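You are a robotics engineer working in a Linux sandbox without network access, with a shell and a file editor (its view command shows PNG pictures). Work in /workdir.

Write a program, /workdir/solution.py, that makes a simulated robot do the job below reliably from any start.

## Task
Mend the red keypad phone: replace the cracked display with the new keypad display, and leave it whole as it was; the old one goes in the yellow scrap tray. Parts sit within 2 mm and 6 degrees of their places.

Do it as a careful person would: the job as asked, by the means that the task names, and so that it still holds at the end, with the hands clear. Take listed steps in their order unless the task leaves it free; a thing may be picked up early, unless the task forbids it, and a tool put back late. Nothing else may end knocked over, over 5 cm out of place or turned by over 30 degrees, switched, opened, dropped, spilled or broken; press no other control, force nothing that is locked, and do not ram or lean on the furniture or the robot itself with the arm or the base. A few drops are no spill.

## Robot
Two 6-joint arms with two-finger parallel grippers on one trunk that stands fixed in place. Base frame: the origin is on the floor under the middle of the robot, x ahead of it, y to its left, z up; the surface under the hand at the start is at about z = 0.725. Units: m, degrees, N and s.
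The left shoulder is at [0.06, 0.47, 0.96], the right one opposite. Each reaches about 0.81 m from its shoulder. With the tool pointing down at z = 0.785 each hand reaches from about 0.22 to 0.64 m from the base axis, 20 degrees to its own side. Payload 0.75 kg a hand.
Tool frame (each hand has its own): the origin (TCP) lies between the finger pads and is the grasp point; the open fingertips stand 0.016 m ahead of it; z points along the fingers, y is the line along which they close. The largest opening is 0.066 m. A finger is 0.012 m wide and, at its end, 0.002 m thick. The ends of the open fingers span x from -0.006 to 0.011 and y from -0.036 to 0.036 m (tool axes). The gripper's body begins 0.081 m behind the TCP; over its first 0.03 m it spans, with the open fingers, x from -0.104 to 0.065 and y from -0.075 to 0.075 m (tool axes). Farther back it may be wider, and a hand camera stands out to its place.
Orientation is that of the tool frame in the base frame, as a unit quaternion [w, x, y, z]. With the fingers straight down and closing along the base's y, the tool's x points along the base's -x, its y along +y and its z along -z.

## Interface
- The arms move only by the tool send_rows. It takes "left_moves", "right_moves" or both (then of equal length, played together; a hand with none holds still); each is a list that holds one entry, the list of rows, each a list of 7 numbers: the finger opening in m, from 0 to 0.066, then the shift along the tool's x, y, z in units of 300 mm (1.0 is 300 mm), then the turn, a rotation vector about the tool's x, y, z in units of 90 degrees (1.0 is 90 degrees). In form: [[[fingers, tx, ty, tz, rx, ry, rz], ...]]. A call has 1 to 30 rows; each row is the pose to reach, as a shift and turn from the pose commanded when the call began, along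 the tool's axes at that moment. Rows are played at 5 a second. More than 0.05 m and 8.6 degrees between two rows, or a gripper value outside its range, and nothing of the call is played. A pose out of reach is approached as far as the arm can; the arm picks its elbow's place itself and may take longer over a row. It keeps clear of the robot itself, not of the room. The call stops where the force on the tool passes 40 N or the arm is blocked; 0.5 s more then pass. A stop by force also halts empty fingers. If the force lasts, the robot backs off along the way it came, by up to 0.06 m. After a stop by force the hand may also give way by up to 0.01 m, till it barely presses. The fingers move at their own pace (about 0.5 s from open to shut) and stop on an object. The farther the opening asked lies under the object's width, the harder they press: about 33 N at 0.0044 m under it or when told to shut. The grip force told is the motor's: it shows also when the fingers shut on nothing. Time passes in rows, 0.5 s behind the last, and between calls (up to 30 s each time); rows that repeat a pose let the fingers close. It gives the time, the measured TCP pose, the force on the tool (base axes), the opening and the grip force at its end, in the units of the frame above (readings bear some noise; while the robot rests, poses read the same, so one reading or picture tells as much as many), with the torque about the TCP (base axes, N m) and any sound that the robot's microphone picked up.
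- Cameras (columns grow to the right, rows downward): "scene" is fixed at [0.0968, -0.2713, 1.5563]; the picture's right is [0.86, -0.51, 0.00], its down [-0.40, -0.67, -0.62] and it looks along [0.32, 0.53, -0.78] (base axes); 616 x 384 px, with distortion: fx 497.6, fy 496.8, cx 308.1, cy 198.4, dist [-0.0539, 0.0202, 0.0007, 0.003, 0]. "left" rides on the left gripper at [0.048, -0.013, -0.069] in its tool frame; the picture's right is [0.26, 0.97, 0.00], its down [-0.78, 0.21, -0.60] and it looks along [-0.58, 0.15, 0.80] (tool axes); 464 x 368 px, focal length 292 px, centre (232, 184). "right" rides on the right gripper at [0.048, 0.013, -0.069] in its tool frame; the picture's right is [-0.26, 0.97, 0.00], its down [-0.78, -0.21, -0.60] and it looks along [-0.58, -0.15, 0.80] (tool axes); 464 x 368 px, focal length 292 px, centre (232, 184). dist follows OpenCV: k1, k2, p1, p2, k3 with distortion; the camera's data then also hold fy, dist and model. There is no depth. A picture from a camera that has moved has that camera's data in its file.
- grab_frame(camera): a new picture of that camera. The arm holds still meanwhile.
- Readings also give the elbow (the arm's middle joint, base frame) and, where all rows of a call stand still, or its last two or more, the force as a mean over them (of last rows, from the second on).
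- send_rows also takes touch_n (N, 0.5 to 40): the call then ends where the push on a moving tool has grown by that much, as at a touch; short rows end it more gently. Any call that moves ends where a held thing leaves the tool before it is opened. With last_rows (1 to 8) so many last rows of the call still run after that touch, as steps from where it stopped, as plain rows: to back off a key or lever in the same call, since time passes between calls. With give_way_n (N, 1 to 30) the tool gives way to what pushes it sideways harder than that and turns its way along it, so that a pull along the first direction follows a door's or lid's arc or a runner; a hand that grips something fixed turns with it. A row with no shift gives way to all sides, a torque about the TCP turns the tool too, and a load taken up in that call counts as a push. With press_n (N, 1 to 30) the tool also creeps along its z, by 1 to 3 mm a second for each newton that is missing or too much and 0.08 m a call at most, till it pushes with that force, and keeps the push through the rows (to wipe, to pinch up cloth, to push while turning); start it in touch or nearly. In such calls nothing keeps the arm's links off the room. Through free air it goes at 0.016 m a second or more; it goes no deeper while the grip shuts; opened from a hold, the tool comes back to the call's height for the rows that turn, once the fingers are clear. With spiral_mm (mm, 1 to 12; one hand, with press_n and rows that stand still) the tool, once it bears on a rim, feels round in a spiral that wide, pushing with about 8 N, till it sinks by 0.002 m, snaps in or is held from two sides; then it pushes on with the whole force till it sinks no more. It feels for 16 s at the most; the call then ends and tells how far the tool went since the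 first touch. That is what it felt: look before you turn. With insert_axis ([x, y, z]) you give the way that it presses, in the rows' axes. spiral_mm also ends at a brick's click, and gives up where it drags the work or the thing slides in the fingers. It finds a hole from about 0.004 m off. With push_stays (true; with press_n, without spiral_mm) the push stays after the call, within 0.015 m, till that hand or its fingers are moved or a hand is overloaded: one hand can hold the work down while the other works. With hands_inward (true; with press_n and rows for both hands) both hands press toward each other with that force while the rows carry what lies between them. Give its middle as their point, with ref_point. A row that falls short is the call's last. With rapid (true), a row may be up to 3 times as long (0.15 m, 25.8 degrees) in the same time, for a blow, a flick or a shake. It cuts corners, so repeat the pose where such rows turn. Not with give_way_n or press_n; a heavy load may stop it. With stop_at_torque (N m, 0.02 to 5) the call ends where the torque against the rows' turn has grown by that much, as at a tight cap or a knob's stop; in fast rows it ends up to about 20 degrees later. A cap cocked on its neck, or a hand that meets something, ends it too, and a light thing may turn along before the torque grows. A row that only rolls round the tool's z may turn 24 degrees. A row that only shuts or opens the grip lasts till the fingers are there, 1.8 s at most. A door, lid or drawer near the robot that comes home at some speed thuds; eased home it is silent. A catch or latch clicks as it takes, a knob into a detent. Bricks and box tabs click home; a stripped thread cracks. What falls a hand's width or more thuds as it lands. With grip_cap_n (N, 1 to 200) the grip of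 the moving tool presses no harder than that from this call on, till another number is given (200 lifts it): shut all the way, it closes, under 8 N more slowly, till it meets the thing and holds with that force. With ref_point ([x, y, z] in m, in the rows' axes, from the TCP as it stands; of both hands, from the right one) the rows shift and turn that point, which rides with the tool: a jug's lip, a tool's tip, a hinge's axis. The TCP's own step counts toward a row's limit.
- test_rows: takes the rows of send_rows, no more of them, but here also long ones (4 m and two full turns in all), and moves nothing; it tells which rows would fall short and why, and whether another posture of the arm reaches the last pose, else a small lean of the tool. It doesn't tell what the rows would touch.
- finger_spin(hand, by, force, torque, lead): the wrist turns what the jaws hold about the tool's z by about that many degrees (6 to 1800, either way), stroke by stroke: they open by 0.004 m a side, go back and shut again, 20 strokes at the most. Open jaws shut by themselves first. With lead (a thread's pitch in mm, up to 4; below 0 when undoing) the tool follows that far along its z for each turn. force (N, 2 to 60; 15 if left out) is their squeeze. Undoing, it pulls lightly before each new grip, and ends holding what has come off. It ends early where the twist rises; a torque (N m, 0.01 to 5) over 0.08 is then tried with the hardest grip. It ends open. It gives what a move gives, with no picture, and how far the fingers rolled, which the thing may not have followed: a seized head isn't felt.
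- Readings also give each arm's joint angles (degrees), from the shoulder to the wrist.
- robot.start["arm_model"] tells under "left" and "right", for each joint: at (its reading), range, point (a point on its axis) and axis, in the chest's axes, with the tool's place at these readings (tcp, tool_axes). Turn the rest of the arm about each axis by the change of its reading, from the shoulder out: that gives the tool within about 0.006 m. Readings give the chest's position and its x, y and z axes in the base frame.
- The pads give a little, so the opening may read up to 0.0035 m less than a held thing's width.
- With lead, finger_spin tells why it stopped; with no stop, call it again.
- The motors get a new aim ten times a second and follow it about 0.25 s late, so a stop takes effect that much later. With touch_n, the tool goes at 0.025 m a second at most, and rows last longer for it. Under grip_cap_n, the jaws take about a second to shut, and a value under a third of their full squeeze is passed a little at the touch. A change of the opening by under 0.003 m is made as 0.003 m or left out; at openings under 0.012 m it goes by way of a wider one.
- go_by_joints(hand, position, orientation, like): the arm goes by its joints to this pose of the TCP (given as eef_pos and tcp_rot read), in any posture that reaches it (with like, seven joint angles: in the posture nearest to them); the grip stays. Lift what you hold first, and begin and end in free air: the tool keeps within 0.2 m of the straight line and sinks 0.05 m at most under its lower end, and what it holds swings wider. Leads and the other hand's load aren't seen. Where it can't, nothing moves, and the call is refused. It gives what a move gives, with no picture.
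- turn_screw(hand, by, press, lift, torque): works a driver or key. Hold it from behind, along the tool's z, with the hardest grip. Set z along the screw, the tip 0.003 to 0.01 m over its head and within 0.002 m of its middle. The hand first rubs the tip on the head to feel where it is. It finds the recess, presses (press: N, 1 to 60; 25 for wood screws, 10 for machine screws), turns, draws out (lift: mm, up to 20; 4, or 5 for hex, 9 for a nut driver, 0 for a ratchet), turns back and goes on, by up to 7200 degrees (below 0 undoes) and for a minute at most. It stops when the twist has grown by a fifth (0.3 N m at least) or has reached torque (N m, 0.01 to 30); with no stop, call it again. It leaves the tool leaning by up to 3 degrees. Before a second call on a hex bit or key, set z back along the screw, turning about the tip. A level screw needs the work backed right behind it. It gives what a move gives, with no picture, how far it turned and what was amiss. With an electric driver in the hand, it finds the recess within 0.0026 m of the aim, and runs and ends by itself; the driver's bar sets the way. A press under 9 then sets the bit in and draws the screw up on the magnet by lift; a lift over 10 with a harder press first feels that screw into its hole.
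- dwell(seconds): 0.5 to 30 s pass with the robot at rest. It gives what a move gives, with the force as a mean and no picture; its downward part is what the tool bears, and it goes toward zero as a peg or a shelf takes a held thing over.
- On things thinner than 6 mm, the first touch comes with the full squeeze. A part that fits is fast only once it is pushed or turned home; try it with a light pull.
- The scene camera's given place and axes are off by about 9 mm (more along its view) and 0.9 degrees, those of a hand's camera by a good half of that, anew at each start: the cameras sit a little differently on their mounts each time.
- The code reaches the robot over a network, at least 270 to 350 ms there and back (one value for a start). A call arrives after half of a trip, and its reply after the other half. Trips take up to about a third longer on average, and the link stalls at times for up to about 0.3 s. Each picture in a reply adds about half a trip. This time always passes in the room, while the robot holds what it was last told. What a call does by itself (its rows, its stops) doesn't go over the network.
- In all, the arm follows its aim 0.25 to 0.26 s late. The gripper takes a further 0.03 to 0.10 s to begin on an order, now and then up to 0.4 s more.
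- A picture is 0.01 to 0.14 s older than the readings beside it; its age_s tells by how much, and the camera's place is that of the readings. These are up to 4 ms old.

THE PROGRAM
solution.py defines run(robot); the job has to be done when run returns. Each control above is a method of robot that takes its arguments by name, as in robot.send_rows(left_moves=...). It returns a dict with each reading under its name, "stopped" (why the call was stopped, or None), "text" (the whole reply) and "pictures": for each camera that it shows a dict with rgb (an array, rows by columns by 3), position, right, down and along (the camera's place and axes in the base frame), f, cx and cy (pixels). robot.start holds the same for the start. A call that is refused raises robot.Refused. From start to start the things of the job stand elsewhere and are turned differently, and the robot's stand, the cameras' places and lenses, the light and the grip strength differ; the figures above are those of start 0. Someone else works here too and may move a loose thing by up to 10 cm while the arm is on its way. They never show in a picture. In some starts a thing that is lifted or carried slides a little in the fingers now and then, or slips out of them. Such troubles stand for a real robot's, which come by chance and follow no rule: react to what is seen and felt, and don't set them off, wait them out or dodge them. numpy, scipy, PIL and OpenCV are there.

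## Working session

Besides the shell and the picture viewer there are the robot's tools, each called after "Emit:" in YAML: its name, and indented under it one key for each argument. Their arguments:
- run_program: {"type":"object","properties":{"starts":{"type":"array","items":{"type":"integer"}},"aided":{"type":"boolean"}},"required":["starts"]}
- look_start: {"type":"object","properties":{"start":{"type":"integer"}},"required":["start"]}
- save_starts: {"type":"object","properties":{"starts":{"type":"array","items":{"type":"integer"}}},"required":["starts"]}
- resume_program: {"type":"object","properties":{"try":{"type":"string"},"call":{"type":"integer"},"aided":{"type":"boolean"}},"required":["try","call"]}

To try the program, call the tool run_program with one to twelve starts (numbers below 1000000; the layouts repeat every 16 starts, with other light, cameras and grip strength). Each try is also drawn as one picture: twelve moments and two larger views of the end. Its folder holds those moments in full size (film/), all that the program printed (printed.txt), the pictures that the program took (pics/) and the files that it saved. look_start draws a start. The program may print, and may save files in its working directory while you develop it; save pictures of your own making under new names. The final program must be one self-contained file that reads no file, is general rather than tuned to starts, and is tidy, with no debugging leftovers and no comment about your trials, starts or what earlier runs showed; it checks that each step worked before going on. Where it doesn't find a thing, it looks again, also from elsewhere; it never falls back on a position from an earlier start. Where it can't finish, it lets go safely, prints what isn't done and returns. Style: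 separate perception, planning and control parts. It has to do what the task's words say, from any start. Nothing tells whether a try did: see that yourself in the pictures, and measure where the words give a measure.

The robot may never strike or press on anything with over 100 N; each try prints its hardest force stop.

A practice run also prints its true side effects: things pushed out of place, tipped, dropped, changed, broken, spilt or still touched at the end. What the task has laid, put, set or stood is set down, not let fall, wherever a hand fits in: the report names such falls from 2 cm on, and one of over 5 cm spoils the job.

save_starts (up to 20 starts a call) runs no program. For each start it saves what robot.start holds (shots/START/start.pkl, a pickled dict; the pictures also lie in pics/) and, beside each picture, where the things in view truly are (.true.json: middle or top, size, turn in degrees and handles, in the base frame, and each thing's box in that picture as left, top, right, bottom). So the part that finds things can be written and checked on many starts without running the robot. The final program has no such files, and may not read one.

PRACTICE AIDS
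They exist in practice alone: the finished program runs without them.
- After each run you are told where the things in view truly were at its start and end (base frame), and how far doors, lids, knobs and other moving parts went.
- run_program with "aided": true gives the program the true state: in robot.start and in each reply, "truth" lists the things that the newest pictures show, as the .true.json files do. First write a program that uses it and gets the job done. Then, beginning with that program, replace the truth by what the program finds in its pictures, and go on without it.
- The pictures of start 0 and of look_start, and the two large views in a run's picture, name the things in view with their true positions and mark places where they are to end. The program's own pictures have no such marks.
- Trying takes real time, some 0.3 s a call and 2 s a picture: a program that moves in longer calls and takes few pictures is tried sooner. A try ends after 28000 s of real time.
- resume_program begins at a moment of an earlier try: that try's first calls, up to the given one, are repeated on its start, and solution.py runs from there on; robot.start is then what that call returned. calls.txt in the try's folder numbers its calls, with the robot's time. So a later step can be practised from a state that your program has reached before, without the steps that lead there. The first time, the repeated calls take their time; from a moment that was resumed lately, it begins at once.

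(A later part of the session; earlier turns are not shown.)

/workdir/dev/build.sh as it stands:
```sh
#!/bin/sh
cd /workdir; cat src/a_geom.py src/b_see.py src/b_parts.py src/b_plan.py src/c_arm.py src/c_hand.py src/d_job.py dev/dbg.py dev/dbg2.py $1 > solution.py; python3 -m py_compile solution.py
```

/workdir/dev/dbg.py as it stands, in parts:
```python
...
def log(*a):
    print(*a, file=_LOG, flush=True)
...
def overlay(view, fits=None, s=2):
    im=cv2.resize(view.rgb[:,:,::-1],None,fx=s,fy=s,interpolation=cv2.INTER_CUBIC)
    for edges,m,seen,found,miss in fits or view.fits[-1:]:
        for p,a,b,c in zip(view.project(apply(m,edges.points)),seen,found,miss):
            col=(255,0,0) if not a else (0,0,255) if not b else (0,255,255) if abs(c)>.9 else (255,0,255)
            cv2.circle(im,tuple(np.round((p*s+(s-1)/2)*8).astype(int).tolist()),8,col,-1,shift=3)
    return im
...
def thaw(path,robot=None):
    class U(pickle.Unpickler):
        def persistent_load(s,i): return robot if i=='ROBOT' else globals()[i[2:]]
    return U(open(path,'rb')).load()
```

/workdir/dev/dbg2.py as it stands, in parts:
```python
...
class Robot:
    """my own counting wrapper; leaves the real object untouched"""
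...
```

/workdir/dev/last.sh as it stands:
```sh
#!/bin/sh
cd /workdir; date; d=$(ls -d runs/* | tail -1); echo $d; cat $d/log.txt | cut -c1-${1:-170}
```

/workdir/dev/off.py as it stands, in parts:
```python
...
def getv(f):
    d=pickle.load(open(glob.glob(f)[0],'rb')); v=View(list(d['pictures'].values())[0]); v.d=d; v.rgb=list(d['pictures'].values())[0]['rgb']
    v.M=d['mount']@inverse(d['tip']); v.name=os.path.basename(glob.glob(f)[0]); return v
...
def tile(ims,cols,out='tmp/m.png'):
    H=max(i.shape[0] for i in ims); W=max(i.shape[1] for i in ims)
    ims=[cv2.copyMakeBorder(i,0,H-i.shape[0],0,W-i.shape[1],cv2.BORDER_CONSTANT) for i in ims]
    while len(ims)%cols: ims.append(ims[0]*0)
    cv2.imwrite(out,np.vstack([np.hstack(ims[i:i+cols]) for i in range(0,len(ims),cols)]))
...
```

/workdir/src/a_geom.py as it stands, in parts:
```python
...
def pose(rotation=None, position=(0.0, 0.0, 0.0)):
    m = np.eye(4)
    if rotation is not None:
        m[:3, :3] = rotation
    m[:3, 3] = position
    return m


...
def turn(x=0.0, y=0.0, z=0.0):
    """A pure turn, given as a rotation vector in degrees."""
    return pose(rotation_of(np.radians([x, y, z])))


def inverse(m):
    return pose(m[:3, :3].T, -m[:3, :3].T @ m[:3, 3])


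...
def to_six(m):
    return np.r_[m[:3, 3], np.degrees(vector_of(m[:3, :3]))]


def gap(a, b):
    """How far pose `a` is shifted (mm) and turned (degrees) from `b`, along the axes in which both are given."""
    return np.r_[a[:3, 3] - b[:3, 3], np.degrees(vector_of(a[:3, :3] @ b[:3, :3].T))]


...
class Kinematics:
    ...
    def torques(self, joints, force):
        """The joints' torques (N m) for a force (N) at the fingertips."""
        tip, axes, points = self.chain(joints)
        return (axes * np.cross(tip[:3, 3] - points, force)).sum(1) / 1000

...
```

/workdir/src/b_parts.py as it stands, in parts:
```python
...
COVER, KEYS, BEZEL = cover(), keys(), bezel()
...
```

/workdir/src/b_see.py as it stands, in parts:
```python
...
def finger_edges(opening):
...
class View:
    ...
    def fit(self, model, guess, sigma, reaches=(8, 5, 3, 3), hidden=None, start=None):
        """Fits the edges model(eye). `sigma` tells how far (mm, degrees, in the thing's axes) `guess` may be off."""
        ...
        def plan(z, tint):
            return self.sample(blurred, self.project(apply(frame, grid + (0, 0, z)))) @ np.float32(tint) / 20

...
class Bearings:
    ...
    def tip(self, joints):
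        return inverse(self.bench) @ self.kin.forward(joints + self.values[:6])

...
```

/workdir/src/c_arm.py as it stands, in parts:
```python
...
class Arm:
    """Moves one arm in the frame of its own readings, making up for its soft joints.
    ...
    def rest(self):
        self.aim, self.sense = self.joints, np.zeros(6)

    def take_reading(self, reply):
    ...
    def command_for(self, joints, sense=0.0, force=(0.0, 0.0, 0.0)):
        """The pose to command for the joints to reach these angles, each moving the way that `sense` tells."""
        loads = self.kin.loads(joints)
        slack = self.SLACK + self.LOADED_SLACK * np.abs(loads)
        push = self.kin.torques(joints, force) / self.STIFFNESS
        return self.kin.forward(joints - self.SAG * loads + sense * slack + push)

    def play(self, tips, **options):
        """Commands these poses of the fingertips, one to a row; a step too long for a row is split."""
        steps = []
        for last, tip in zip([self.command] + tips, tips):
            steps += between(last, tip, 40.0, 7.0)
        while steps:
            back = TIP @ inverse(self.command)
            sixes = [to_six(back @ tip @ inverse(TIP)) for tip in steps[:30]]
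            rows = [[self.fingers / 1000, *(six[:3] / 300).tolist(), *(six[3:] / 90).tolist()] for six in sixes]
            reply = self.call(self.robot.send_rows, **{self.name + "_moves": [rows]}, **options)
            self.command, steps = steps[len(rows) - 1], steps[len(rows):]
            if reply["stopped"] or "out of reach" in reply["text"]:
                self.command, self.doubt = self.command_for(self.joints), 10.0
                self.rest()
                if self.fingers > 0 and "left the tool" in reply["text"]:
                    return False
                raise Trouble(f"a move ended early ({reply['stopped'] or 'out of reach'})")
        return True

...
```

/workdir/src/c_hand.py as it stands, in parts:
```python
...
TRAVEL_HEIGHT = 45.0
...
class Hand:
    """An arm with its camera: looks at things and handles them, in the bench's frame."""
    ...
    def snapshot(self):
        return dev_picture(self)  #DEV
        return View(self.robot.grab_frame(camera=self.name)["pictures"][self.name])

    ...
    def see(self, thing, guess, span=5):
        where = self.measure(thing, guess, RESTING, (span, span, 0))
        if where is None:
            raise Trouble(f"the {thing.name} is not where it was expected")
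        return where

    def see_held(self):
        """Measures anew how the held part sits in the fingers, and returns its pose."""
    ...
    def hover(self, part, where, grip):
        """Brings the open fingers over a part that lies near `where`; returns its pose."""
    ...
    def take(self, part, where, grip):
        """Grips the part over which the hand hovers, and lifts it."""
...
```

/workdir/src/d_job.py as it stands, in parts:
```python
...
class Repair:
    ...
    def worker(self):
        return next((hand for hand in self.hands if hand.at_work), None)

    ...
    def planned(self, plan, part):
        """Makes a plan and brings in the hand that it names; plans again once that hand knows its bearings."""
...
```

View /workdir/runs/038_start13/film.png

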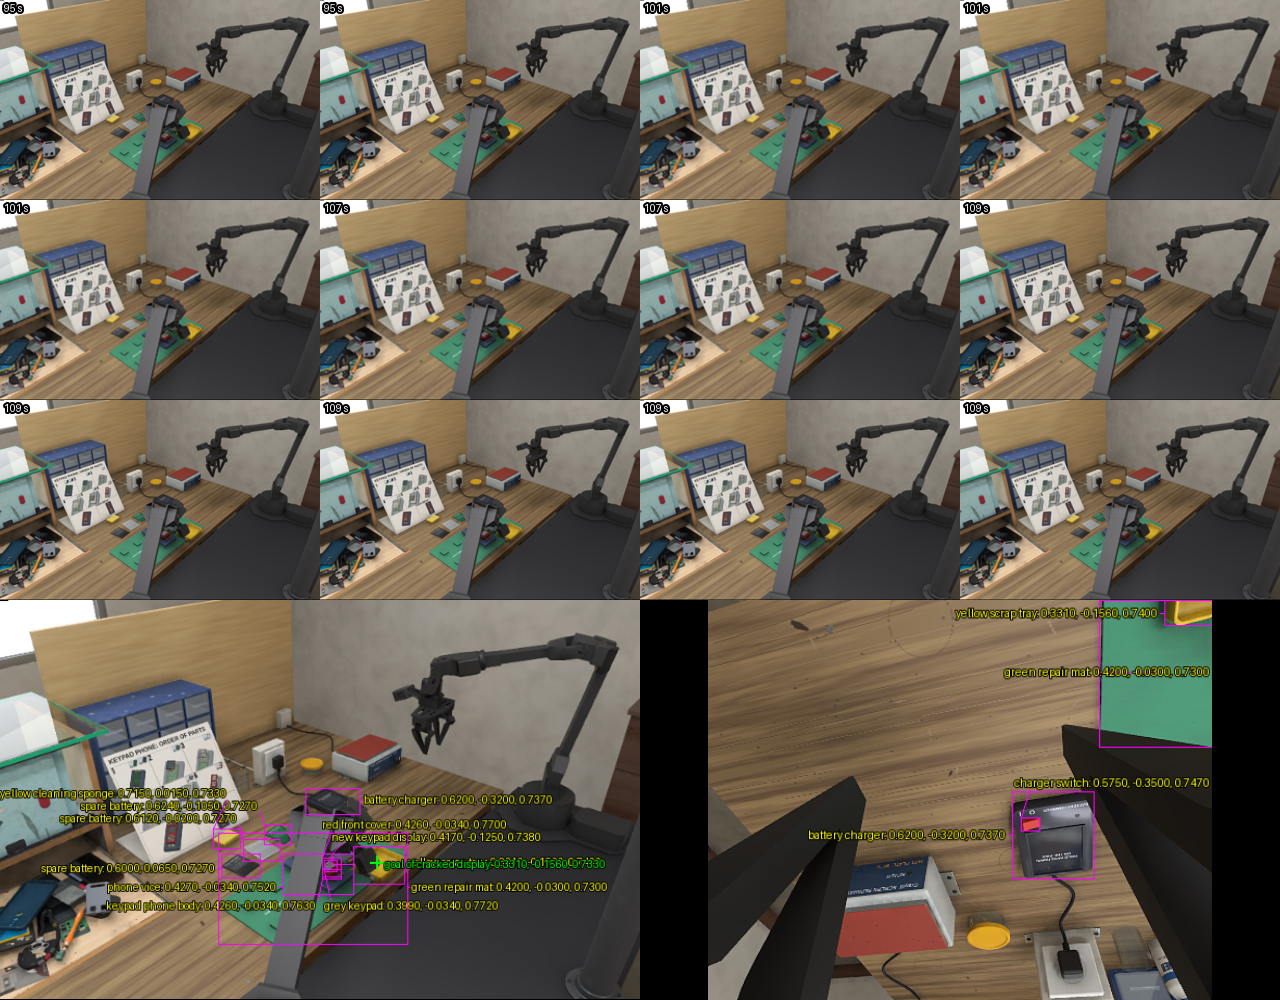

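```bash
cd /workdir && cat > tmp/q1.py <<'EOF'
exec(open('dev/off.py').read())
ims=[]
for f in ['runs/036_start13/v007.pkl','runs/036_start13/v009.pkl','runs/039_start13/v001.pkl','runs/036_start9/v011.pkl']:
    v=getv(f); op=v.d['opening']
    m=v.fit(lambda e: finger_edges(op), v.d['mount'], (6,6,8,.4,.4,.4),(4,3,3))
    print(f,op,to_six(inverse(v.d['mount'])@m.pose),m.share,m.seen)
    v.fits=[]; v.fit(lambda e: finger_edges(op), v.d['mount'], (.001,)*6,(3,))
    v.rgb=np.clip(v.rgb*1.8,0,255).astype(np.uint8)
    ims.append(overlay(v,s=3)[150:700,250:1150])
tile(ims,2)
EOF
python3 tmp/q1.py
```

```text
runs/036_start13/v007.pkl 66.0 [-0.08 -0.36  0.56 -0.    0.01  0.  ] 0.11403508771929824 13
runs/036_start13/v009.pkl 57.1 [-0.02  0.02  0.19 -0.01  0.18  0.06] 0.9646017699115044 109
runs/039_start13/v001.pkl 47.300000000000004 [ 0.   -0.02  0.14  0.05  0.16  0.06] 0.7155172413793104 83
runs/036_start9/v011.pkl 47.300000000000004 [-0.04 -0.07  0.02  0.04 -0.07  0.01] 0.75 87
```

View /workdir/tmp/m.png

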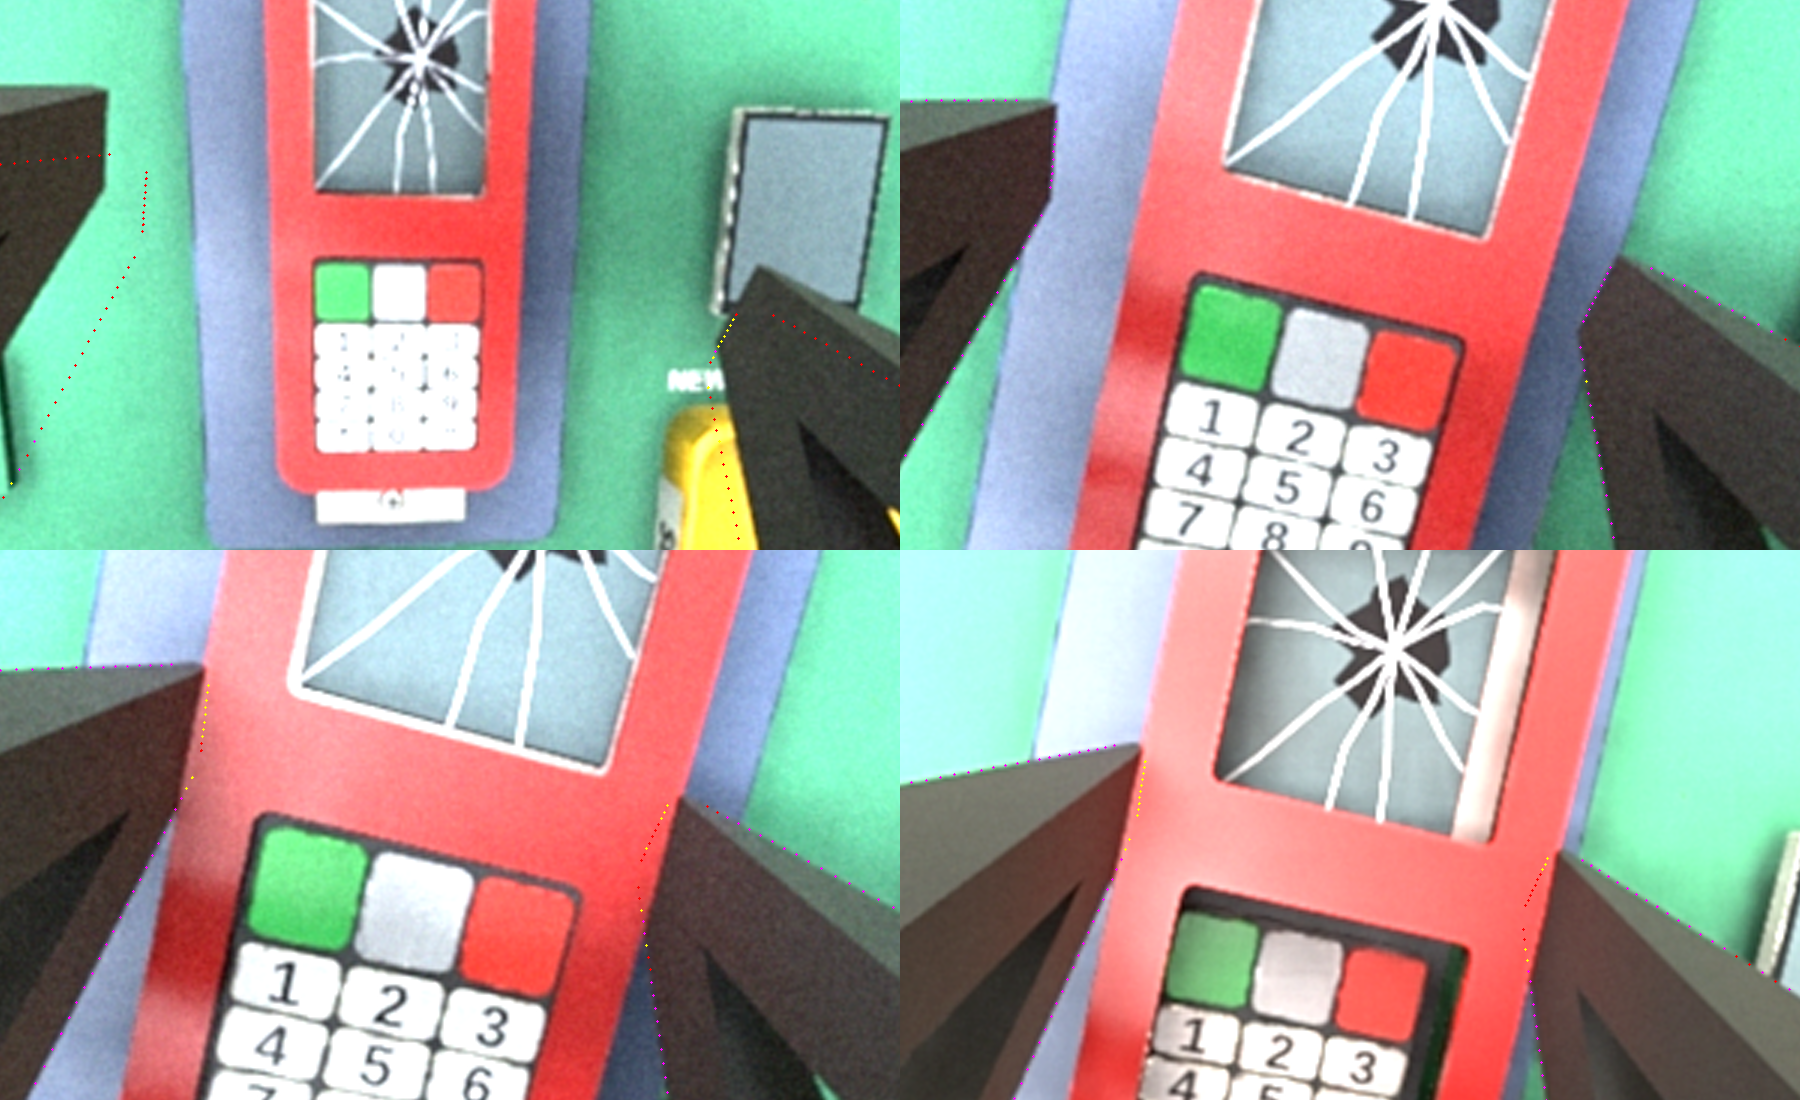

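```bash
cd /workdir && cat > dev/e40.py <<'EOF'
def run(robot):
    robot=Robot(robot)
    a=Arm(robot,'left'); a.fingers=0
    t0=a.tip.copy(); q0=a.joints.copy(); a.command=a.command_for(q0)
    log('start',a.force,a.opening,q0, a.reply['left_grip_force'])
    s=np.sign(a.kin.torques(q0,(0,0,1)).round(2))
    c=a.command_for(q0,s,(0,0,2))
    def go(tag,m,**k):
        a.play([m]*3,**k)
        log(tag,gap(a.tip,t0),a.force,a.reply['left_moment'],a.opening,a.reply['left_grip_force'])
        return 'pop' in a.reply['text']
    def about(r): return pose(turn(*r)[:3,:3]@c[:3,:3],c[:3,3])
    steps=[('pull',c,{})]+[('pitch %d'%p,about((0,p,0)),{}) for p in (1,2,-1,-2,0)]+[('roll %d'%p,about((p,0,0)),{}) for p in (1,2,-1,-2,0)]+[('sq %d'%f,c,dict(grip_cap_n=f)) for f in (15,8,33,200)]
    for tag,m,k in steps:
        if go(tag,m,**k): break
EOF
dev/build.sh dev/e40.py
```

```text
(no output)
```

Emit:
resume_program:
  try: "036_start13"
  call: 58
  aided: true

```text
start 13: the program ran to its end; ended at 119 s after 15 calls; force stops 0; side effects: kp front is still touched; picture: runs/043_start13/film.png
truly, at the start (base frame, m): new keypad display middle [0.417, -0.125, 0.738], turned -90.0 degrees; grey keypad middle [0.392, -0.03, 0.763], turned -90.0 degrees; keypad phone body middle [0.42, -0.03, 0.753], turned -90.0 degrees; red front cover middle [0.42, -0.03, 0.76], turned -90.0 degrees; cracked display middle [0.441, -0.03, 0.758], turned -90.0 degrees; scrap top [0.331, -0.156, 0.733], turned -179.0 degrees; phone vice middle [0.42, -0.03, 0.742], turned -90.0 degrees; green repair mat middle [0.42, -0.03, 0.73], turned -90.0 degrees; charger switch middle [0.575, -0.35, 0.747], turned to -12.0 degrees (shut -12.0, open 12.0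); battery charger middle [0.62, -0.32, 0.737], turned -90.0 degrees; yellow scrap tray middle [0.331, -0.156, 0.74], turned -179.0 degrees; red screwdriver middle [0.62, -0.187, 0.732], turned -86.0 degrees; spare battery middle [0.6, 0.065, 0.727], turned -84.0 degrees; spare battery middle [0.612, -0.02, 0.727], turned -93.0 degrees; spare battery middle [0.624, -0.105, 0.727], turned -88.0 degrees; battery charger cord middle [0.779, -0.312, 0.734]
truly, at the end (base frame, m): new keypad display middle [0.418, -0.125, 0.738], turned -90.0 degrees; grey keypad middle [0.392, -0.029, 0.763], turned -89.0 degrees; keypad phone body middle [0.419, -0.028, 0.754], turned -89.0 degrees; steel display bezel middle [0.441, -0.028, 0.76], turned -89.0 degrees; red front cover middle [0.419, -0.028, 0.76], turned -89.0 degrees; cracked display middle [0.441, -0.028, 0.759], turned -89.0 degrees; scrap top [0.331, -0.156, 0.733], turned -179.0 degrees; phone vice middle [0.419, -0.028, 0.742], turned -89.0 degrees; green repair mat middle [0.42, -0.03, 0.73], turned -90.0 degrees; yellow scrap tray middle [0.331, -0.156, 0.74], turned -179.0 degrees; spare battery middle [0.612, -0.02, 0.727], turned -93.0 degrees; spare battery middle [0.6, 0.065, 0.727], turned -84.0 degrees; spare battery middle [0.624, -0.105, 0.727], turned -88.0 degrees; yellow cleaning sponge middle [0.715, 0.015, 0.733]; charger switch middle [0.575, -0.35, 0.747], turned to -12.0 degrees (shut -12.0, open 12.0); battery charger middle [0.62, -0.32, 0.737], turned -90.0 degrees
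truly, parts that move: charger switch turns from -12 (shut) to 12 (open) degrees: -12 at the start, -12 to -12 on the way, -12 at the end
```

```bash
cd /workdir && dev/last.sh | head -40
```

```text
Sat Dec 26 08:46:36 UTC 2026
runs/043_start13
start [ 1.5 -2.9  0.3] 47.300000000000004 [  64.3    59.     52.84  -32.58   58.33 -103.31] 22.2
pull [-0.23  0.55  0.07  0.08  0.14  0.14] [ -0.6   1.6 -10.2] [-0.19, -0.11, -0.08] 47.300000000000004 22.6
pitch 1 [-0.35  0.83  0.06 -0.05  0.72  0.23] [-1.2  3.4 -9.5] [0.01, -0.11, -0.08] 47.300000000000004 22.4
pitch 2 [-1.99  2.23  0.17  0.14  2.27  0.53] [ -2.5   5.9 -10.7] [-0.02, -0.1, -0.07] 47.300000000000004 22.4
pitch -1 [ 0.2   1.05  0.39 -0.14 -0.45  0.91] [ 0.9 -2.4 -5.7] [-0.08, 0.3, 0.06] 47.300000000000004 22.1
pitch -2 [ 0.2   0.7   0.48 -0.07 -1.42  0.57] [-0.5 -4.  -3.9] [-0.04, 0.26, 0.26] 47.300000000000004 22.3
pitch 0 [ 0.25  1.16  0.34 -0.13 -0.22  0.44] [ 0.7  1.7 -8.7] [0.06, -0.05, 0.19] 47.300000000000004 23.0
roll 1 [-0.67  2.09  1.23  0.64  0.35  0.3 ] [-2.8  7.5 -9.8] [-0.12, -0.07, -0.06] 47.300000000000004 22.1
roll 2 [-0.29  1.63  1.92  2.    0.43  0.55] [-5.6  9.7 -7.8] [-0.12, -0.06, -0.06] 47.300000000000004 23.0
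roll -1 [-0.21  1.45  0.19 -0.09  0.03  0.33] [-1.5 -2.3 -0.5] [0.76, 0.09, 0.34] 47.300000000000004 22.2
roll -2 [-0.31  1.16  0.39 -0.89  0.05  0.23] [-1.5 -2.3 -0.2] [0.73, 0.09, 0.3] 47.300000000000004 22.5
roll 0 [-0.7   1.88  1.   -0.14  0.5   0.56] [-4.2  9.2 -8.3] [-0.12, 0.01, -0.02] 47.300000000000004 22.5
sq 15 [-0.7   1.75  1.21  0.05  0.49  0.73] [-4.3  8.2 -8.3] [-0.1, 0.02, -0.1] 47.5 15.2
sq 8 [-0.6   1.76  1.11  0.19  0.49  0.65] [-3.   6.7 -8. ] [-0.07, 0.03, 0.1] 47.5 9.3
sq 33 [-0.6   1.71  1.31  0.27  0.49  0.79] [-4.7  8.4 -8.7] [-0.09, 0.05, -0.07] 47.0 28.3
sq 200 [-0.6   1.74  1.31  0.38  0.49  0.82] [-4.2  8.4 -8.1] [-0.12, 0.1, -0.05] 47.0 28.7
```

```bash
cd /workdir && cat > dev/e40.py <<'EOF'
GRIP_TOLERANCE = np.array([2.5, 2, 1.2, 0.6, 1.2, 0.7])
def run(robot):
    robot=Robot(robot)
    J,_,_,_=thaw('/workdir/runs/036_start13/s2.state',robot)
    grip,place=J.planned(J.plan.parking,COVER)
    h=grip.hand
    Hand.rise0=Hand.rise
    def rise(s,height=TRAVEL_HEIGHT,pace=8.0):
        if s.held:
            a=s.arm; t0=a.tip.copy(); q0=a.joints.copy()
            sg=np.sign(a.kin.torques(q0,(0,0,1)).round(2))
            for k,F in [(.25,0),(.5,0),(.75,0),(1,0)]+[(1,1.5*i) for i in range(1,4)]:
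                a.play([a.command_for(q0,k*sg,(0,0,F))]*3)
                log(k,F,gap(a.tip,t0),a.force,a.reply['left_moment'],a.opening,a.reply['time_s'])
                if 'pop' in a.reply['text']: break
        else: s.rise0(height,pace)
    Hand.rise=rise
    h.take(COVER,J.hover(COVER,grip),grip)
EOF
dev/build.sh dev/e40.py
```

```text
(no output)
```

Emit:
resume_program:
  try: "036_start13"
  call: 13
  aided: true

```text
start 13: the program ran to its end; ended at 59 s after 24 calls; force stops 0; side effects: kp front is still touched; picture: runs/044_start13/film.png
truly, at the start (base frame, m): new keypad display middle [0.417, -0.125, 0.738], turned -90.0 degrees; grey keypad middle [0.392, -0.03, 0.763], turned -90.0 degrees; keypad phone body middle [0.42, -0.03, 0.753], turned -90.0 degrees; red front cover middle [0.42, -0.03, 0.76], turned -90.0 degrees; cracked display middle [0.441, -0.03, 0.758], turned -90.0 degrees; scrap top [0.331, -0.156, 0.733], turned -179.0 degrees; phone vice middle [0.42, -0.03, 0.742], turned -90.0 degrees; green repair mat middle [0.42, -0.03, 0.73], turned -90.0 degrees; charger switch middle [0.575, -0.35, 0.747], turned to -12.0 degrees (shut -12.0, open 12.0); battery charger middle [0.62, -0.32, 0.737], turned -90.0 degrees; yellow scrap tray middle [0.331, -0.156, 0.74], turned -179.0 degrees; red screwdriver middle [0.62, -0.187, 0.732], turned -86.0 degrees; spare battery middle [0.6, 0.065, 0.727], turned -84.0 degrees; spare battery middle [0.612, -0.02, 0.727], turned -93.0 degrees; spare battery middle [0.624, -0.105, 0.727], turned -88.0 degrees; battery charger cord middle [0.779, -0.312, 0.734]
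truly, at the end (base frame, m): new keypad display middle [0.418, -0.125, 0.738], turned -90.0 degrees; grey keypad middle [0.393, -0.03, 0.763], turned -90.0 degrees; keypad phone body middle [0.42, -0.03, 0.753], turned -90.0 degrees; steel display bezel middle [0.442, -0.03, 0.76], turned -90.0 degrees; red front cover middle [0.421, -0.031, 0.762], turned -90.0 degrees; cracked display middle [0.442, -0.03, 0.758], turned -90.0 degrees; phone vice middle [0.42, -0.03, 0.742], turned -90.0 degrees; green repair mat middle [0.42, -0.03, 0.73], turned -90.0 degrees; yellow scrap tray middle [0.331, -0.156, 0.74], turned -179.0 degrees; spare battery middle [0.612, -0.02, 0.727], turned -93.0 degrees; spare battery middle [0.6, 0.065, 0.727], turned -84.0 degrees; spare battery middle [0.624, -0.105, 0.727], turned -88.0 degrees; yellow cleaning sponge middle [0.715, 0.015, 0.733]; charger switch middle [0.575, -0.35, 0.747], turned to -12.0 degrees (shut -12.0, open 12.0); battery charger middle [0.62, -0.32, 0.737], turned -90.0 degrees; keypad leaflet middle [0.847, 0.06, 0.858], turned -91.0 degrees
truly, parts that move: charger switch turns from -12 (shut) to 12 (open) degrees: -12 at the start, -12 to -12 on the way, -12 at the end; stand rest turns from -15 (shut) to 30 (open) degrees: 0 at the start, 0 to 0 on the way, 0 at the end
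```

```bash
cd /workdir && dev/last.sh | head -40
```

```text
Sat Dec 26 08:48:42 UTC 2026
runs/044_start13
USE left
        travel [ 0.18 -0.22 -0.87 -0.09  0.03  0.06]
   mount [ 6.88 -2.92 -4.17 -0.24  0.32  0.63] 0.95 104 [0.12 0.07 0.21 0.25 0.28 0.16]
   bench [ 0.11  0.39  4.63  1.48 -3.92 -2.77] 0.99 605 [110, 148, 171, 242, 243, 245, 246, 596, 596, 596]
        travel [-0.01 -0.47 -1.05 -0.05 -0.03 -0.12]
    v003 cover off [-0.31  0.15  0.2  -0.52 -0.47  0.12] 1.00 247 / 1.00 135 dpred [ 0.29  1.31 -1.34]
        settle [-1.85 -2.7  -0.42 -0.22 -0.1  -0.17]
        settle [-3.05 -3.17  1.07 -0.22  0.23 -0.18]
        settle [-0.4  -2.98  0.24 -0.1   0.01 -0.28]
        settle [ 0.36 -3.31  1.14 -0.23 -0.13 -0.2 ]
        settle [ 0.13 -0.08 -0.57  0.19  0.22  0.03]
    v004 cover off [-0.07  0.07  0.21 -0.58 -0.26  0.11] 1.00 246 / 1.00 134 dpred [ 1.77 -0.35  0.21]
        settle [ 2.08  1.14  2.25 -0.3  -0.02  0.02]
        settle [ 0.18 -0.37  0.34  0.01 -0.13 -0.27]
    v005 cover off [-0.06 -0.04  0.22 -0.49 -0.22  0.1 ] 0.99 231 / 1.00 113 dpred [-0.87 -0.03 -0.13]
        before [ -0.68  -0.34   4.91   0.51 -26.67  -0.24]
0.25 0 [ 0.12 -0.01 -0.08 -0.14 -0.11  0.08] [ 0.9 -4.2  0.6] [0.16, 0.13, 0.04] 47.300000000000004 53.0
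0.5 0 [ 0.12 -0.01  0.02 -0.14 -0.11  0.08] [ 0.2 -1.3 -1.9] [0.01, 0.03, -0.04] 47.300000000000004 54.4
0.75 0 [ 0.12 -0.01  0.02 -0.14 -0.11  0.08] [ 2.7 -5.  -1.1] [0.18, 0.12, 0.02] 47.300000000000004 55.9
1 0 [ 0.12  0.09  0.02 -0.14 -0.11  0.08] [ 0.6 -1.1 -5.3] [-0.01, 0.02, -0.07] 47.300000000000004 57.3
      TEXT ['heard: pop']
1 1.5 [ 0.42 -0.21  2.32 -0.14 -0.11  0.08] [-1.9  0.2 -2. ] [-0.01, -0.02, 0.03] 47.300000000000004 58.8
    v006 cover off [ 0.36 -0.53  2.68 -0.43 -0.29  0.06] 0.83 177 / 1.00 69 dpred [-0.04 -0.26  0.21]
        grasp [ -1.15   0.06   4.76   0.37 -26.58   0.07] op 47.3 F [-1.9  0.2 -2. ]
```

```bash
cd /workdir && cat > dev/e40.py <<'EOF'
GRIP_TOLERANCE = np.array([2.5, 2, 1.2, 0.6, 1.2, 0.7])
def run(robot):
    robot=Robot(robot)
    J,_,_,_=thaw('/workdir/runs/036_start13/s3.state',robot)
    h=J.worker(); a=h.arm; a.take_reading(robot.start); a.command=a.command_for(a.joints); a.rest(); a.doubt=1
    J.unsure.discard(COVER)
    log('t',robot.start['time_s'])
    grip,place=J.planned(J.plan.parking,COVER)
    Hand.rise0=Hand.rise
    def rise(s,height=TRAVEL_HEIGHT,pace=8.0):
        if s.held:
            a=s.arm; t0=a.tip.copy(); q0=a.joints.copy()
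            sg=np.sign(a.kin.torques(q0,(0,0,1)).round(2))
            for k,F in [(.5,0),(1,0)]+[(1,1.5*i) for i in range(1,5)]:
                a.play([a.command_for(q0,k*sg,(0,0,F))]*3)
                log(k,F,gap(a.tip,t0),a.force,a.reply['left_moment'],a.opening,a.reply['time_s'])
                if 'pop' in a.reply['text']: break
        else: s.rise0(height,pace)
    Hand.rise=rise
    h.take(COVER,J.hover(COVER,grip),grip)
EOF
dev/build.sh dev/e40.py; sed -n 14,57p runs/036_start13/calls.txt | tr '\n' '|' | sed 's/send_rows/R/g;s/grab_frame/G/g'
```

```text
14 25.1 s go_by_joints|15 28.1 s go_by_joints|16 29.9 s R|17 30.3 s G|18 30.9 s G|19 33.7 s R|20 34.1 s G|21 36.2 s R|22 38.0 s R|23 39.9 s R|24 41.8 s R|25 42.1 s G|26 44.2 s R|27 46.0 s R|28 47.9 s R|29 49.7 s R|30 51.6 s R|31 53.4 s R|32 55.3 s R|33 57.2 s R|34 57.6 s G|35 59.4 s R|36 60.9 s R|37 63.1 s R|38 63.5 s G|39 66.6 s R|40 66.9 s G|41 69.0 s R|42 69.4 s G|43 71.6 s R|44 73.5 s R|45 75.3 s R|46 77.2 s R|47 79.0 s R|48 80.9 s R|49 82.9 s R|50 84.7 s R|51 85.1 s G|52 87.1 s R|53 89.0 s R|54 90.8 s R|55 92.7 s R|56 93.0 s G|57 95.4 s R|
```

Emit:
resume_program:
  try: "036_start13"
  call: 34
  aided: true

```text
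start 13: the program ran to its end; ended at 83 s after 18 calls; force stops 0; side effects: kp front is still touched; picture: runs/045_start13/film.png
truly, at the start (base frame, m): new keypad display middle [0.417, -0.125, 0.738], turned -90.0 degrees; grey keypad middle [0.392, -0.03, 0.763], turned -90.0 degrees; keypad phone body middle [0.42, -0.03, 0.753], turned -90.0 degrees; red front cover middle [0.42, -0.03, 0.76], turned -90.0 degrees; cracked display middle [0.441, -0.03, 0.758], turned -90.0 degrees; scrap top [0.331, -0.156, 0.733], turned -179.0 degrees; phone vice middle [0.42, -0.03, 0.742], turned -90.0 degrees; green repair mat middle [0.42, -0.03, 0.73], turned -90.0 degrees; charger switch middle [0.575, -0.35, 0.747], turned to -12.0 degrees (shut -12.0, open 12.0); battery charger middle [0.62, -0.32, 0.737], turned -90.0 degrees; yellow scrap tray middle [0.331, -0.156, 0.74], turned -179.0 degrees; red screwdriver middle [0.62, -0.187, 0.732], turned -86.0 degrees; spare battery middle [0.6, 0.065, 0.727], turned -84.0 degrees; spare battery middle [0.612, -0.02, 0.727], turned -93.0 degrees; spare battery middle [0.624, -0.105, 0.727], turned -88.0 degrees; battery charger cord middle [0.779, -0.312, 0.734]
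truly, at the end (base frame, m): new keypad display middle [0.417, -0.125, 0.738], turned -90.0 degrees; grey keypad middle [0.392, -0.029, 0.763], turned -90.0 degrees; keypad phone body middle [0.419, -0.029, 0.753], turned -90.0 degrees; steel display bezel middle [0.441, -0.029, 0.76], turned -90.0 degrees; red front cover middle [0.419, -0.029, 0.76], turned -90.0 degrees; cracked display middle [0.441, -0.029, 0.758], turned -90.0 degrees; scrap top [0.331, -0.156, 0.733], turned -179.0 degrees; phone vice middle [0.419, -0.029, 0.742], turned -90.0 degrees; green repair mat middle [0.42, -0.03, 0.73], turned -90.0 degrees; yellow scrap tray middle [0.331, -0.156, 0.74], turned -179.0 degrees; spare battery middle [0.612, -0.02, 0.727], turned -93.0 degrees; spare battery middle [0.6, 0.065, 0.727], turned -84.0 degrees; spare battery middle [0.624, -0.105, 0.727], turned -88.0 degrees; yellow cleaning sponge middle [0.715, 0.015, 0.733]; charger switch middle [0.575, -0.35, 0.747], turned to -12.0 degrees (shut -12.0, open 12.0); battery charger middle [0.62, -0.32, 0.737], turned -90.0 degrees
truly, parts that move: charger switch turns from -12 (shut) to 12 (open) degrees: -12 at the start, -12 to -12 on the way, -12 at the end; stand rest turns from -15 (shut) to 30 (open) degrees: 0 at the start, 0 to 0 on the way, 0 at the end
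```

```bash
cd /workdir && dev/last.sh | head -40
```

```text
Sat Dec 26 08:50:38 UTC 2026
runs/045_start13
      TEXT ['taken']
t 57.6
        rise [ 0.26  4.09 -6.17  0.67 -0.25  0.14]
        rise [ 0.52 -0.18 -0.09  0.07  0.02  0.06]
        travel [ 1.48  1.38 -2.67  0.26 -0.18  0.24]
    v001 cover off [-0.41  0.33  0.05 -0.78 -0.36  0.12] 0.99 246 / 1.00 137 dpred [-0.73  1.36  0.09]
        settle [ 1.03 -1.22 -1.09 -0.12 -0.    0.05]
    v002 cover off [-0.36  0.27  0.06 -0.79 -0.3   0.14] 0.99 242 / 1.00 132 dpred [0.06 0.2  0.05]
        settle [0.78 2.16 0.21 0.23 0.22 0.09]
        settle [ 1.98  1.36 -0.78  0.01 -0.04  0.05]
    v003 cover off [-0.35  0.28  0.04 -0.64 -0.22  0.14] 0.99 232 / 1.00 94 dpred [ 0.2  -0.07  0.04]
        before [  2.19   1.23   3.99   0.71 -26.83  -0.15]
0.5 0 [-0.02  0.   -0.12  0.    0.11  0.  ] [ 0.8 -0.5  0. ] [0.02, -0.12, -0.06] 47.300000000000004 75.0
1 0 [ 0.01  0.06 -0.19 -0.08 -0.03 -0.14] [ 3.7 -8.2  0. ] [0.45, 0.17, 0.19] 47.300000000000004 76.4
1 1.5 [ 0.01  0.16 -0.09 -0.08 -0.03 -0.14] [ 2.  -3.3 -4.1] [0.14, -0.02, -0.01] 47.300000000000004 77.8
1 3.0 [-0.09  0.38 -0.09  0.03 -0.03 -0.11] [-0.7  1.7 -6.8] [0.04, -0.09, -0.1] 47.300000000000004 79.4
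1 4.5 [-0.22  0.49 -0.12  0.03  0.11 -0.11] [-1.9  4.2 -7.1] [-0.08, -0.11, -0.1] 47.300000000000004 80.9
1 6.0 [-0.22  0.5  -0.02  0.    0.11  0.  ] [-1.4  2.2 -9.1] [-0.04, -0.04, -0.12] 47.300000000000004 82.3
    v004 cover off [-0.33  0.19 -0.02 -0.64 -0.17  0.17] 0.99 215 / 1.00 72 dpred [ 0.28 -0.76 -0.15]
        grasp [  2.04   0.05   4.24   0.38 -26.75  -0.22] op 47.3 F [-1.4  2.2 -9.1]
```

```bash
cd /workdir && cat > dev/e40.py <<'EOF'
def run(robot):
    robot=Robot(robot)
    J,_,_,_=thaw('/workdir/runs/036_start13/s3.state',robot)
    h=J.worker(); a=h.arm; a.take_reading(robot.start); a.command=a.command_for(a.joints); a.rest(); a.doubt=1
    log('t',robot.start['time_s'],a.force)
    w=h.see(COVER,COVER.seat)
    log(to_six(inverse(w)@h.tip()@turn(x=180)),a.opening)
EOF
dev/build.sh dev/e40.py
```

```text
(no output)
```

Emit:
resume_program:
  try: "036_start13"
  call: 28
  aided: true

```text
start 13: the program ran to its end; ended at 49 s after 1 calls; force stops 0; side effects: none; picture: runs/046_start13/film.png
truly, at the start (base frame, m): new keypad display middle [0.417, -0.125, 0.738], turned -90.0 degrees; grey keypad middle [0.392, -0.03, 0.763], turned -90.0 degrees; keypad phone body middle [0.42, -0.03, 0.753], turned -90.0 degrees; red front cover middle [0.42, -0.03, 0.76], turned -90.0 degrees; cracked display middle [0.441, -0.03, 0.758], turned -90.0 degrees; scrap top [0.331, -0.156, 0.733], turned -179.0 degrees; phone vice middle [0.42, -0.03, 0.742], turned -90.0 degrees; green repair mat middle [0.42, -0.03, 0.73], turned -90.0 degrees; charger switch middle [0.575, -0.35, 0.747], turned to -12.0 degrees (shut -12.0, open 12.0); battery charger middle [0.62, -0.32, 0.737], turned -90.0 degrees; yellow scrap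 tray middle [0.331, -0.156, 0.74], turned -179.0 degrees; red screwdriver middle [0.62, -0.187, 0.732], turned -86.0 degrees; spare battery middle [0.6, 0.065, 0.727], turned -84.0 degrees; spare battery middle [0.612, -0.02, 0.727], turned -93.0 degrees; spare battery middle [0.624, -0.105, 0.727], turned -88.0 degrees; battery charger cord middle [0.779, -0.312, 0.734]
truly, at the end (base frame, m): new keypad display middle [0.417, -0.125, 0.738], turned -90.0 degrees; grey keypad middle [0.392, -0.03, 0.763], turned -90.0 degrees; keypad phone body middle [0.42, -0.03, 0.753], turned -90.0 degrees; steel display bezel middle [0.441, -0.03, 0.76], turned -90.0 degrees; red front cover middle [0.42, -0.03, 0.76], turned -90.0 degrees; cracked display middle [0.441, -0.03, 0.758], turned -90.0 degrees; phone vice middle [0.42, -0.03, 0.742], turned -90.0 degrees; green repair mat middle [0.42, -0.03, 0.73], turned -90.0 degrees; yellow scrap tray middle [0.331, -0.156, 0.74], turned -179.0 degrees; spare battery middle [0.612, -0.02, 0.727], turned -93.0 degrees; spare battery middle [0.6, 0.065, 0.727], turned -84.0 degrees; spare battery middle [0.624, -0.105, 0.727], turned -88.0 degrees; yellow cleaning sponge middle [0.715, 0.015, 0.733]; charger switch middle [0.575, -0.35, 0.747], turned to -12.0 degrees (shut -12.0, open 12.0); battery charger middle [0.62, -0.32, 0.737], turned -90.0 degrees; keypad leaflet middle [0.847, 0.06, 0.858], turned -91.0 degrees
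truly, parts that move: charger switch turns from -12 (shut) to 12 (open) degrees: -12 at the start, -12 to -12 on the way, -12 at the end; stand rest turns from -15 (shut) to 30 (open) degrees: 0 at the start, 0 to 0 on the way, 0 at the end
```

```bash
cd /workdir && dev/last.sh | head -40; grep -h "pressed" runs/036_start{2,9,10}/log.txt; grep -h "cover off" runs/036_start{2,9,10}/log.txt | cut -c1-70
```

```text
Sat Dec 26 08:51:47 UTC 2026
runs/046_start13
t 47.9 [-2.1  5.8  1.2]
    v001 cover off [-0.06  0.02  0.21 -0.49 -0.24  0.09] 0.98 236 / 1.00 126 dpred [-0.6   1.62  0.15]
[ -0.04  -0.73  10.34   0.47 -26.67   0.02] 57.1
      pressed 1.0499999999999998 [-0.03 -0.08  0.05  0.01]
      pressed 1.0499999999999998 [-0.22  0.03 -0.08  0.17]
      pressed 1.0499999999999998 [ 0.1  -0.35  0.63  0.19]
      pressed 1.0499999999999998 [-0.28 -0.31  0.24  0.21]
      pressed 1.0499999999999998 [ 0.13 -0.12  0.24 -0.02]
      pressed 1.0499999999999998 [-0.18  0.06 -0.06  0.18]
    v005 cover off [ 0.25  0.1   0.37 -0.1   0.19 -0.01] 0.94 232 / 1.
    v006 cover off [ 0.25  0.06  0.35 -0.07  0.19 -0.01] 0.94 234 / 1.
    v007 cover off [ 0.26  0.01  0.3  -0.    0.24 -0.02] 0.94 228 / 1.
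    v008 cover off [ 0.21 -1.66 12.52 -0.58  0.26 -0.15] 0.88 199 / 1.
    v073 cover off [-0.12  0.04 22.02  0.19  1.96  0.09] 0.88 198 / 1.
    v074 cover off [ 1.5   1.43 10.13  0.17  2.25 -0.14] 0.91 206 / 1.
    v075 cover off [ 2.25  0.18  6.99  0.11  2.11 -0.19] 0.86 193 / 1.
    v076 cover off [-0.05 -0.38  1.67 -0.1   1.52  0.26] 0.91 205 / 1.
    v077 cover off [-0.18 -0.39  1.36 -0.12 -0.11 -0.45] 0.93 211 / 1.
    v078 cover off [ 0.36 -0.24  1.6   0.08  0.18 -0.42] 0.94 232 / 1.
    v079 cover off [ 0.12 -0.04  0.34  0.2   0.11 -0.14] 0.92 221 / 1.
    v007 cover off [ 0.19 -0.12  0.23 -0.43  0.18  0.03] 0.98 293 / 1.
    v008 cover off [-0.01 -0.08  0.23 -0.45 -0.03  0.04] 0.99 278 / 1.
    v009 cover off [-0.01 -0.07  0.17 -0.66 -0.13  0.06] 0.99 263 / 1.
    v010 cover off [ 0.   -0.04  0.19 -0.56 -0.11  0.06] 0.99 269 / 1.
    v011 cover off [ 1.66 -1.43 11.24 -0.47 -0.71 -0.05] 0.90 226 / 1.
    v077 cover off [-0.53  0.82 22.22  0.33  1.65  0.11] 0.91 223 / 1.
    v078 cover off [ 0.22 -1.21 13.63 -0.07  1.97 -0.24] 0.91 225 / 1.
    v079 cover off [ 0.4   0.81  6.57 -0.31  1.76  0.42] 0.94 231 / 1.
    v080 cover off [-0.21 -0.36  1.59  0.65  0.97  0.38] 0.91 222 / 1.
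    v081 cover off [ 0.3  -1.    4.31  0.1   2.21 -0.35] 0.93 228 / 1.
    v082 cover off [ 0.52 -0.54  5.16 -0.07  2.12  0.06] 0.93 228 / 1.
    v083 cover off [-0.49 -0.22  1.65 -0.01  1.19  0.06] 0.92 224 / 1.
    v084 cover off [-0.66 -0.01  1.21 -0.01 -0.2  -0.15] 0.93 228 / 1.
    v085 cover off [-0.46 -0.12  1.42 -0.15 -0.28 -0.27] 0.98 276 / 1.
    v086 cover off [ 0.07 -0.05  0.19 -0.46 -0.08  0.08] 0.99 273 / 1.
    v005 cover off [ 0.16  0.14  0.29  0.03  0.18 -0.04] 0.95 263 / 1.
    v006 cover off [ 0.27  0.07  0.31  0.15  0.19 -0.04] 0.94 255 / 1.
    v007 cover off [ 0.32  0.09  0.27  0.17  0.25 -0.05] 0.94 243 / 1.
    v008 cover off [ 0.86 -0.09 11.2   0.3   0.24 -0.12] 0.92 215 / 1.
    v070 cover off [-1.65 -3.33 17.48 -0.16  2.14 -0.04] 0.91 210 / 1.
    v071 cover off [ 1.09 -1.02 11.23  0.21  1.91 -0.11] 0.91 212 / 1.
    v072 cover off [ 1.06 -0.16  7.34  0.4   1.88  0.25] 0.92 214 / 1.
    v073 cover off [-0.12  0.25  1.57  0.24  0.73  0.16] 0.91 210 / 1.
    v074 cover off [ 2.01  0.3   9.79 -0.16  1.93 -0.01] 0.92 213 / 1.
    v075 cover off [ 1.92  0.34  6.42  0.1   2.15 -0.07] 0.87 202 / 1.
    v076 cover off [-0.07  0.19  1.64  0.25  0.97  0.21] 0.91 210 / 1.
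    v077 cover off [ 0.13 -0.47  1.33 -0.14 -0.3  -0.28] 0.95 220 / 1.
    v078 cover off [ 0.26 -0.17  1.52  0.29  0.05 -0.29] 0.93 248 / 1.
    v079 cover off [ 0.2   0.01  0.3   0.32  0.11 -0.28] 0.94 232 / 1.
```

```bash
cd /workdir && cat > dev/e40.py <<'EOF'
def run(robot):
    robot=Robot(robot)
    J,_,_,_=thaw('/workdir/runs/036_start13/s3.state',robot)
    h=J.worker(); a=h.arm; a.take_reading(robot.start); a.command=a.command_for(a.joints); a.rest(); a.doubt=1
    def look(tag):
        w=h.see(COVER,COVER.seat)
        log(tag,a.reply['time_s'],to_six(inverse(w)@h.tip()@turn(x=180)),a.opening,a.force)
    look('first')
    a.take_reading(robot.real.dwell(seconds=12)); look('dwelt')
EOF
dev/build.sh dev/e40.py
```

```text
(no output)
```

Emit:
resume_program:
  try: "036_start13"
  call: 32
  aided: true

```text
start 13: the program ran to its end; ended at 69 s after 3 calls; force stops 0; side effects: none; picture: runs/047_start13/film.png
truly, at the start (base frame, m): new keypad display middle [0.417, -0.125, 0.738], turned -90.0 degrees; grey keypad middle [0.392, -0.03, 0.763], turned -90.0 degrees; keypad phone body middle [0.42, -0.03, 0.753], turned -90.0 degrees; red front cover middle [0.42, -0.03, 0.76], turned -90.0 degrees; cracked display middle [0.441, -0.03, 0.758], turned -90.0 degrees; scrap top [0.331, -0.156, 0.733], turned -179.0 degrees; phone vice middle [0.42, -0.03, 0.742], turned -90.0 degrees; green repair mat middle [0.42, -0.03, 0.73], turned -90.0 degrees; charger switch middle [0.575, -0.35, 0.747], turned to -12.0 degrees (shut -12.0, open 12.0); battery charger middle [0.62, -0.32, 0.737], turned -90.0 degrees; yellow scrap tray middle [0.331, -0.156, 0.74], turned -179.0 degrees; red screwdriver middle [0.62, -0.187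, 0.732], turned -86.0 degrees; spare battery middle [0.6, 0.065, 0.727], turned -84.0 degrees; spare battery middle [0.612, -0.02, 0.727], turned -93.0 degrees; spare battery middle [0.624, -0.105, 0.727], turned -88.0 degrees; battery charger cord middle [0.779, -0.312, 0.734]
truly, at the end (base frame, m): new keypad display middle [0.417, -0.125, 0.738], turned -90.0 degrees; grey keypad middle [0.392, -0.03, 0.763], turned -90.0 degrees; keypad phone body middle [0.42, -0.03, 0.753], turned -90.0 degrees; steel display bezel middle [0.441, -0.03, 0.76], turned -90.0 degrees; red front cover middle [0.42, -0.03, 0.76], turned -90.0 degrees; cracked display middle [0.441, -0.03, 0.758], turned -90.0 degrees; phone vice middle [0.42, -0.03, 0.742], turned -90.0 degrees; green repair mat middle [0.42, -0.03, 0.73], turned -90.0 degrees; yellow scrap tray middle [0.331, -0.156, 0.74], turned -179.0 degrees; spare battery middle [0.612, -0.02, 0.727], turned -93.0 degrees; spare battery middle [0.6, 0.065, 0.727], turned -84.0 degrees; spare battery middle [0.624, -0.105, 0.727], turned -88.0 degrees; yellow cleaning sponge middle [0.715, 0.015, 0.733]; charger switch middle [0.575, -0.35, 0.747], turned to -12.0 degrees (shut -12.0, open 12.0); battery charger middle [0.62, -0.32, 0.737], turned -90.0 degrees; keypad leaflet middle [0.847, 0.06, 0.858], turned -91.0 degrees
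truly, parts that move: charger switch turns from -12 (shut) to 12 (open) degrees: -12 at the start, -12 to -12 on the way, -12 at the end
```

```bash
cd /workdir && dev/last.sh | head -40
```

```text
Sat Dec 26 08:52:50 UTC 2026
runs/047_start13
    v001 cover off [-0.46  0.35  0.07 -0.53 -0.27  0.12] 1.00 238 / 1.00 93 dpred [-0.6   1.57  0.16]
first 55.3 [  1.48   0.58   4.72   0.56 -26.77  -0.13] 57.1 [0.6 0.3 0.1]
    v002 cover off [-0.36  0.36  0.08 -0.57 -0.23  0.13] 1.00 240 / 1.00 93 dpred [-0.    0.02 -0.07]
dwelt 68.7 [  1.97   0.19   5.46   0.45 -26.8   -0.11] 57.1 [ 0.4  0.  -1.6]
```

```bash
cd /workdir && cat > dev/e40.py <<'EOF'
def run(robot):
    robot=Robot(robot)
    J,_,_,_=thaw('/workdir/runs/036_start13/s4.state',robot)
    h=J.worker(); a=h.arm; a.take_reading(robot.start); a.fingers=0
    t0=a.tip.copy(); q0=a.joints.copy(); a.command=a.command_for(q0)
    def go(F):
        t=a.kin.torques(q0,F); s=np.clip(t/0.1,-1,1)
        a.play([a.command_for(q0,s,F)]*3)
        log(F,gap(a.tip,t0),a.force,a.reply['left_moment'])
        h.see_held()
        return a.tip[2,3]-t0[2,3]>1.5
    for F in [(0,-3,0),(0,-3,3),(3,0,0),(3,0,3),(0,3,3),(-3,0,3),(0,0,-8),(0,0,3)]:
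        if go(F): break
EOF
dev/build.sh dev/e40.py
```

```text
(no output)
```

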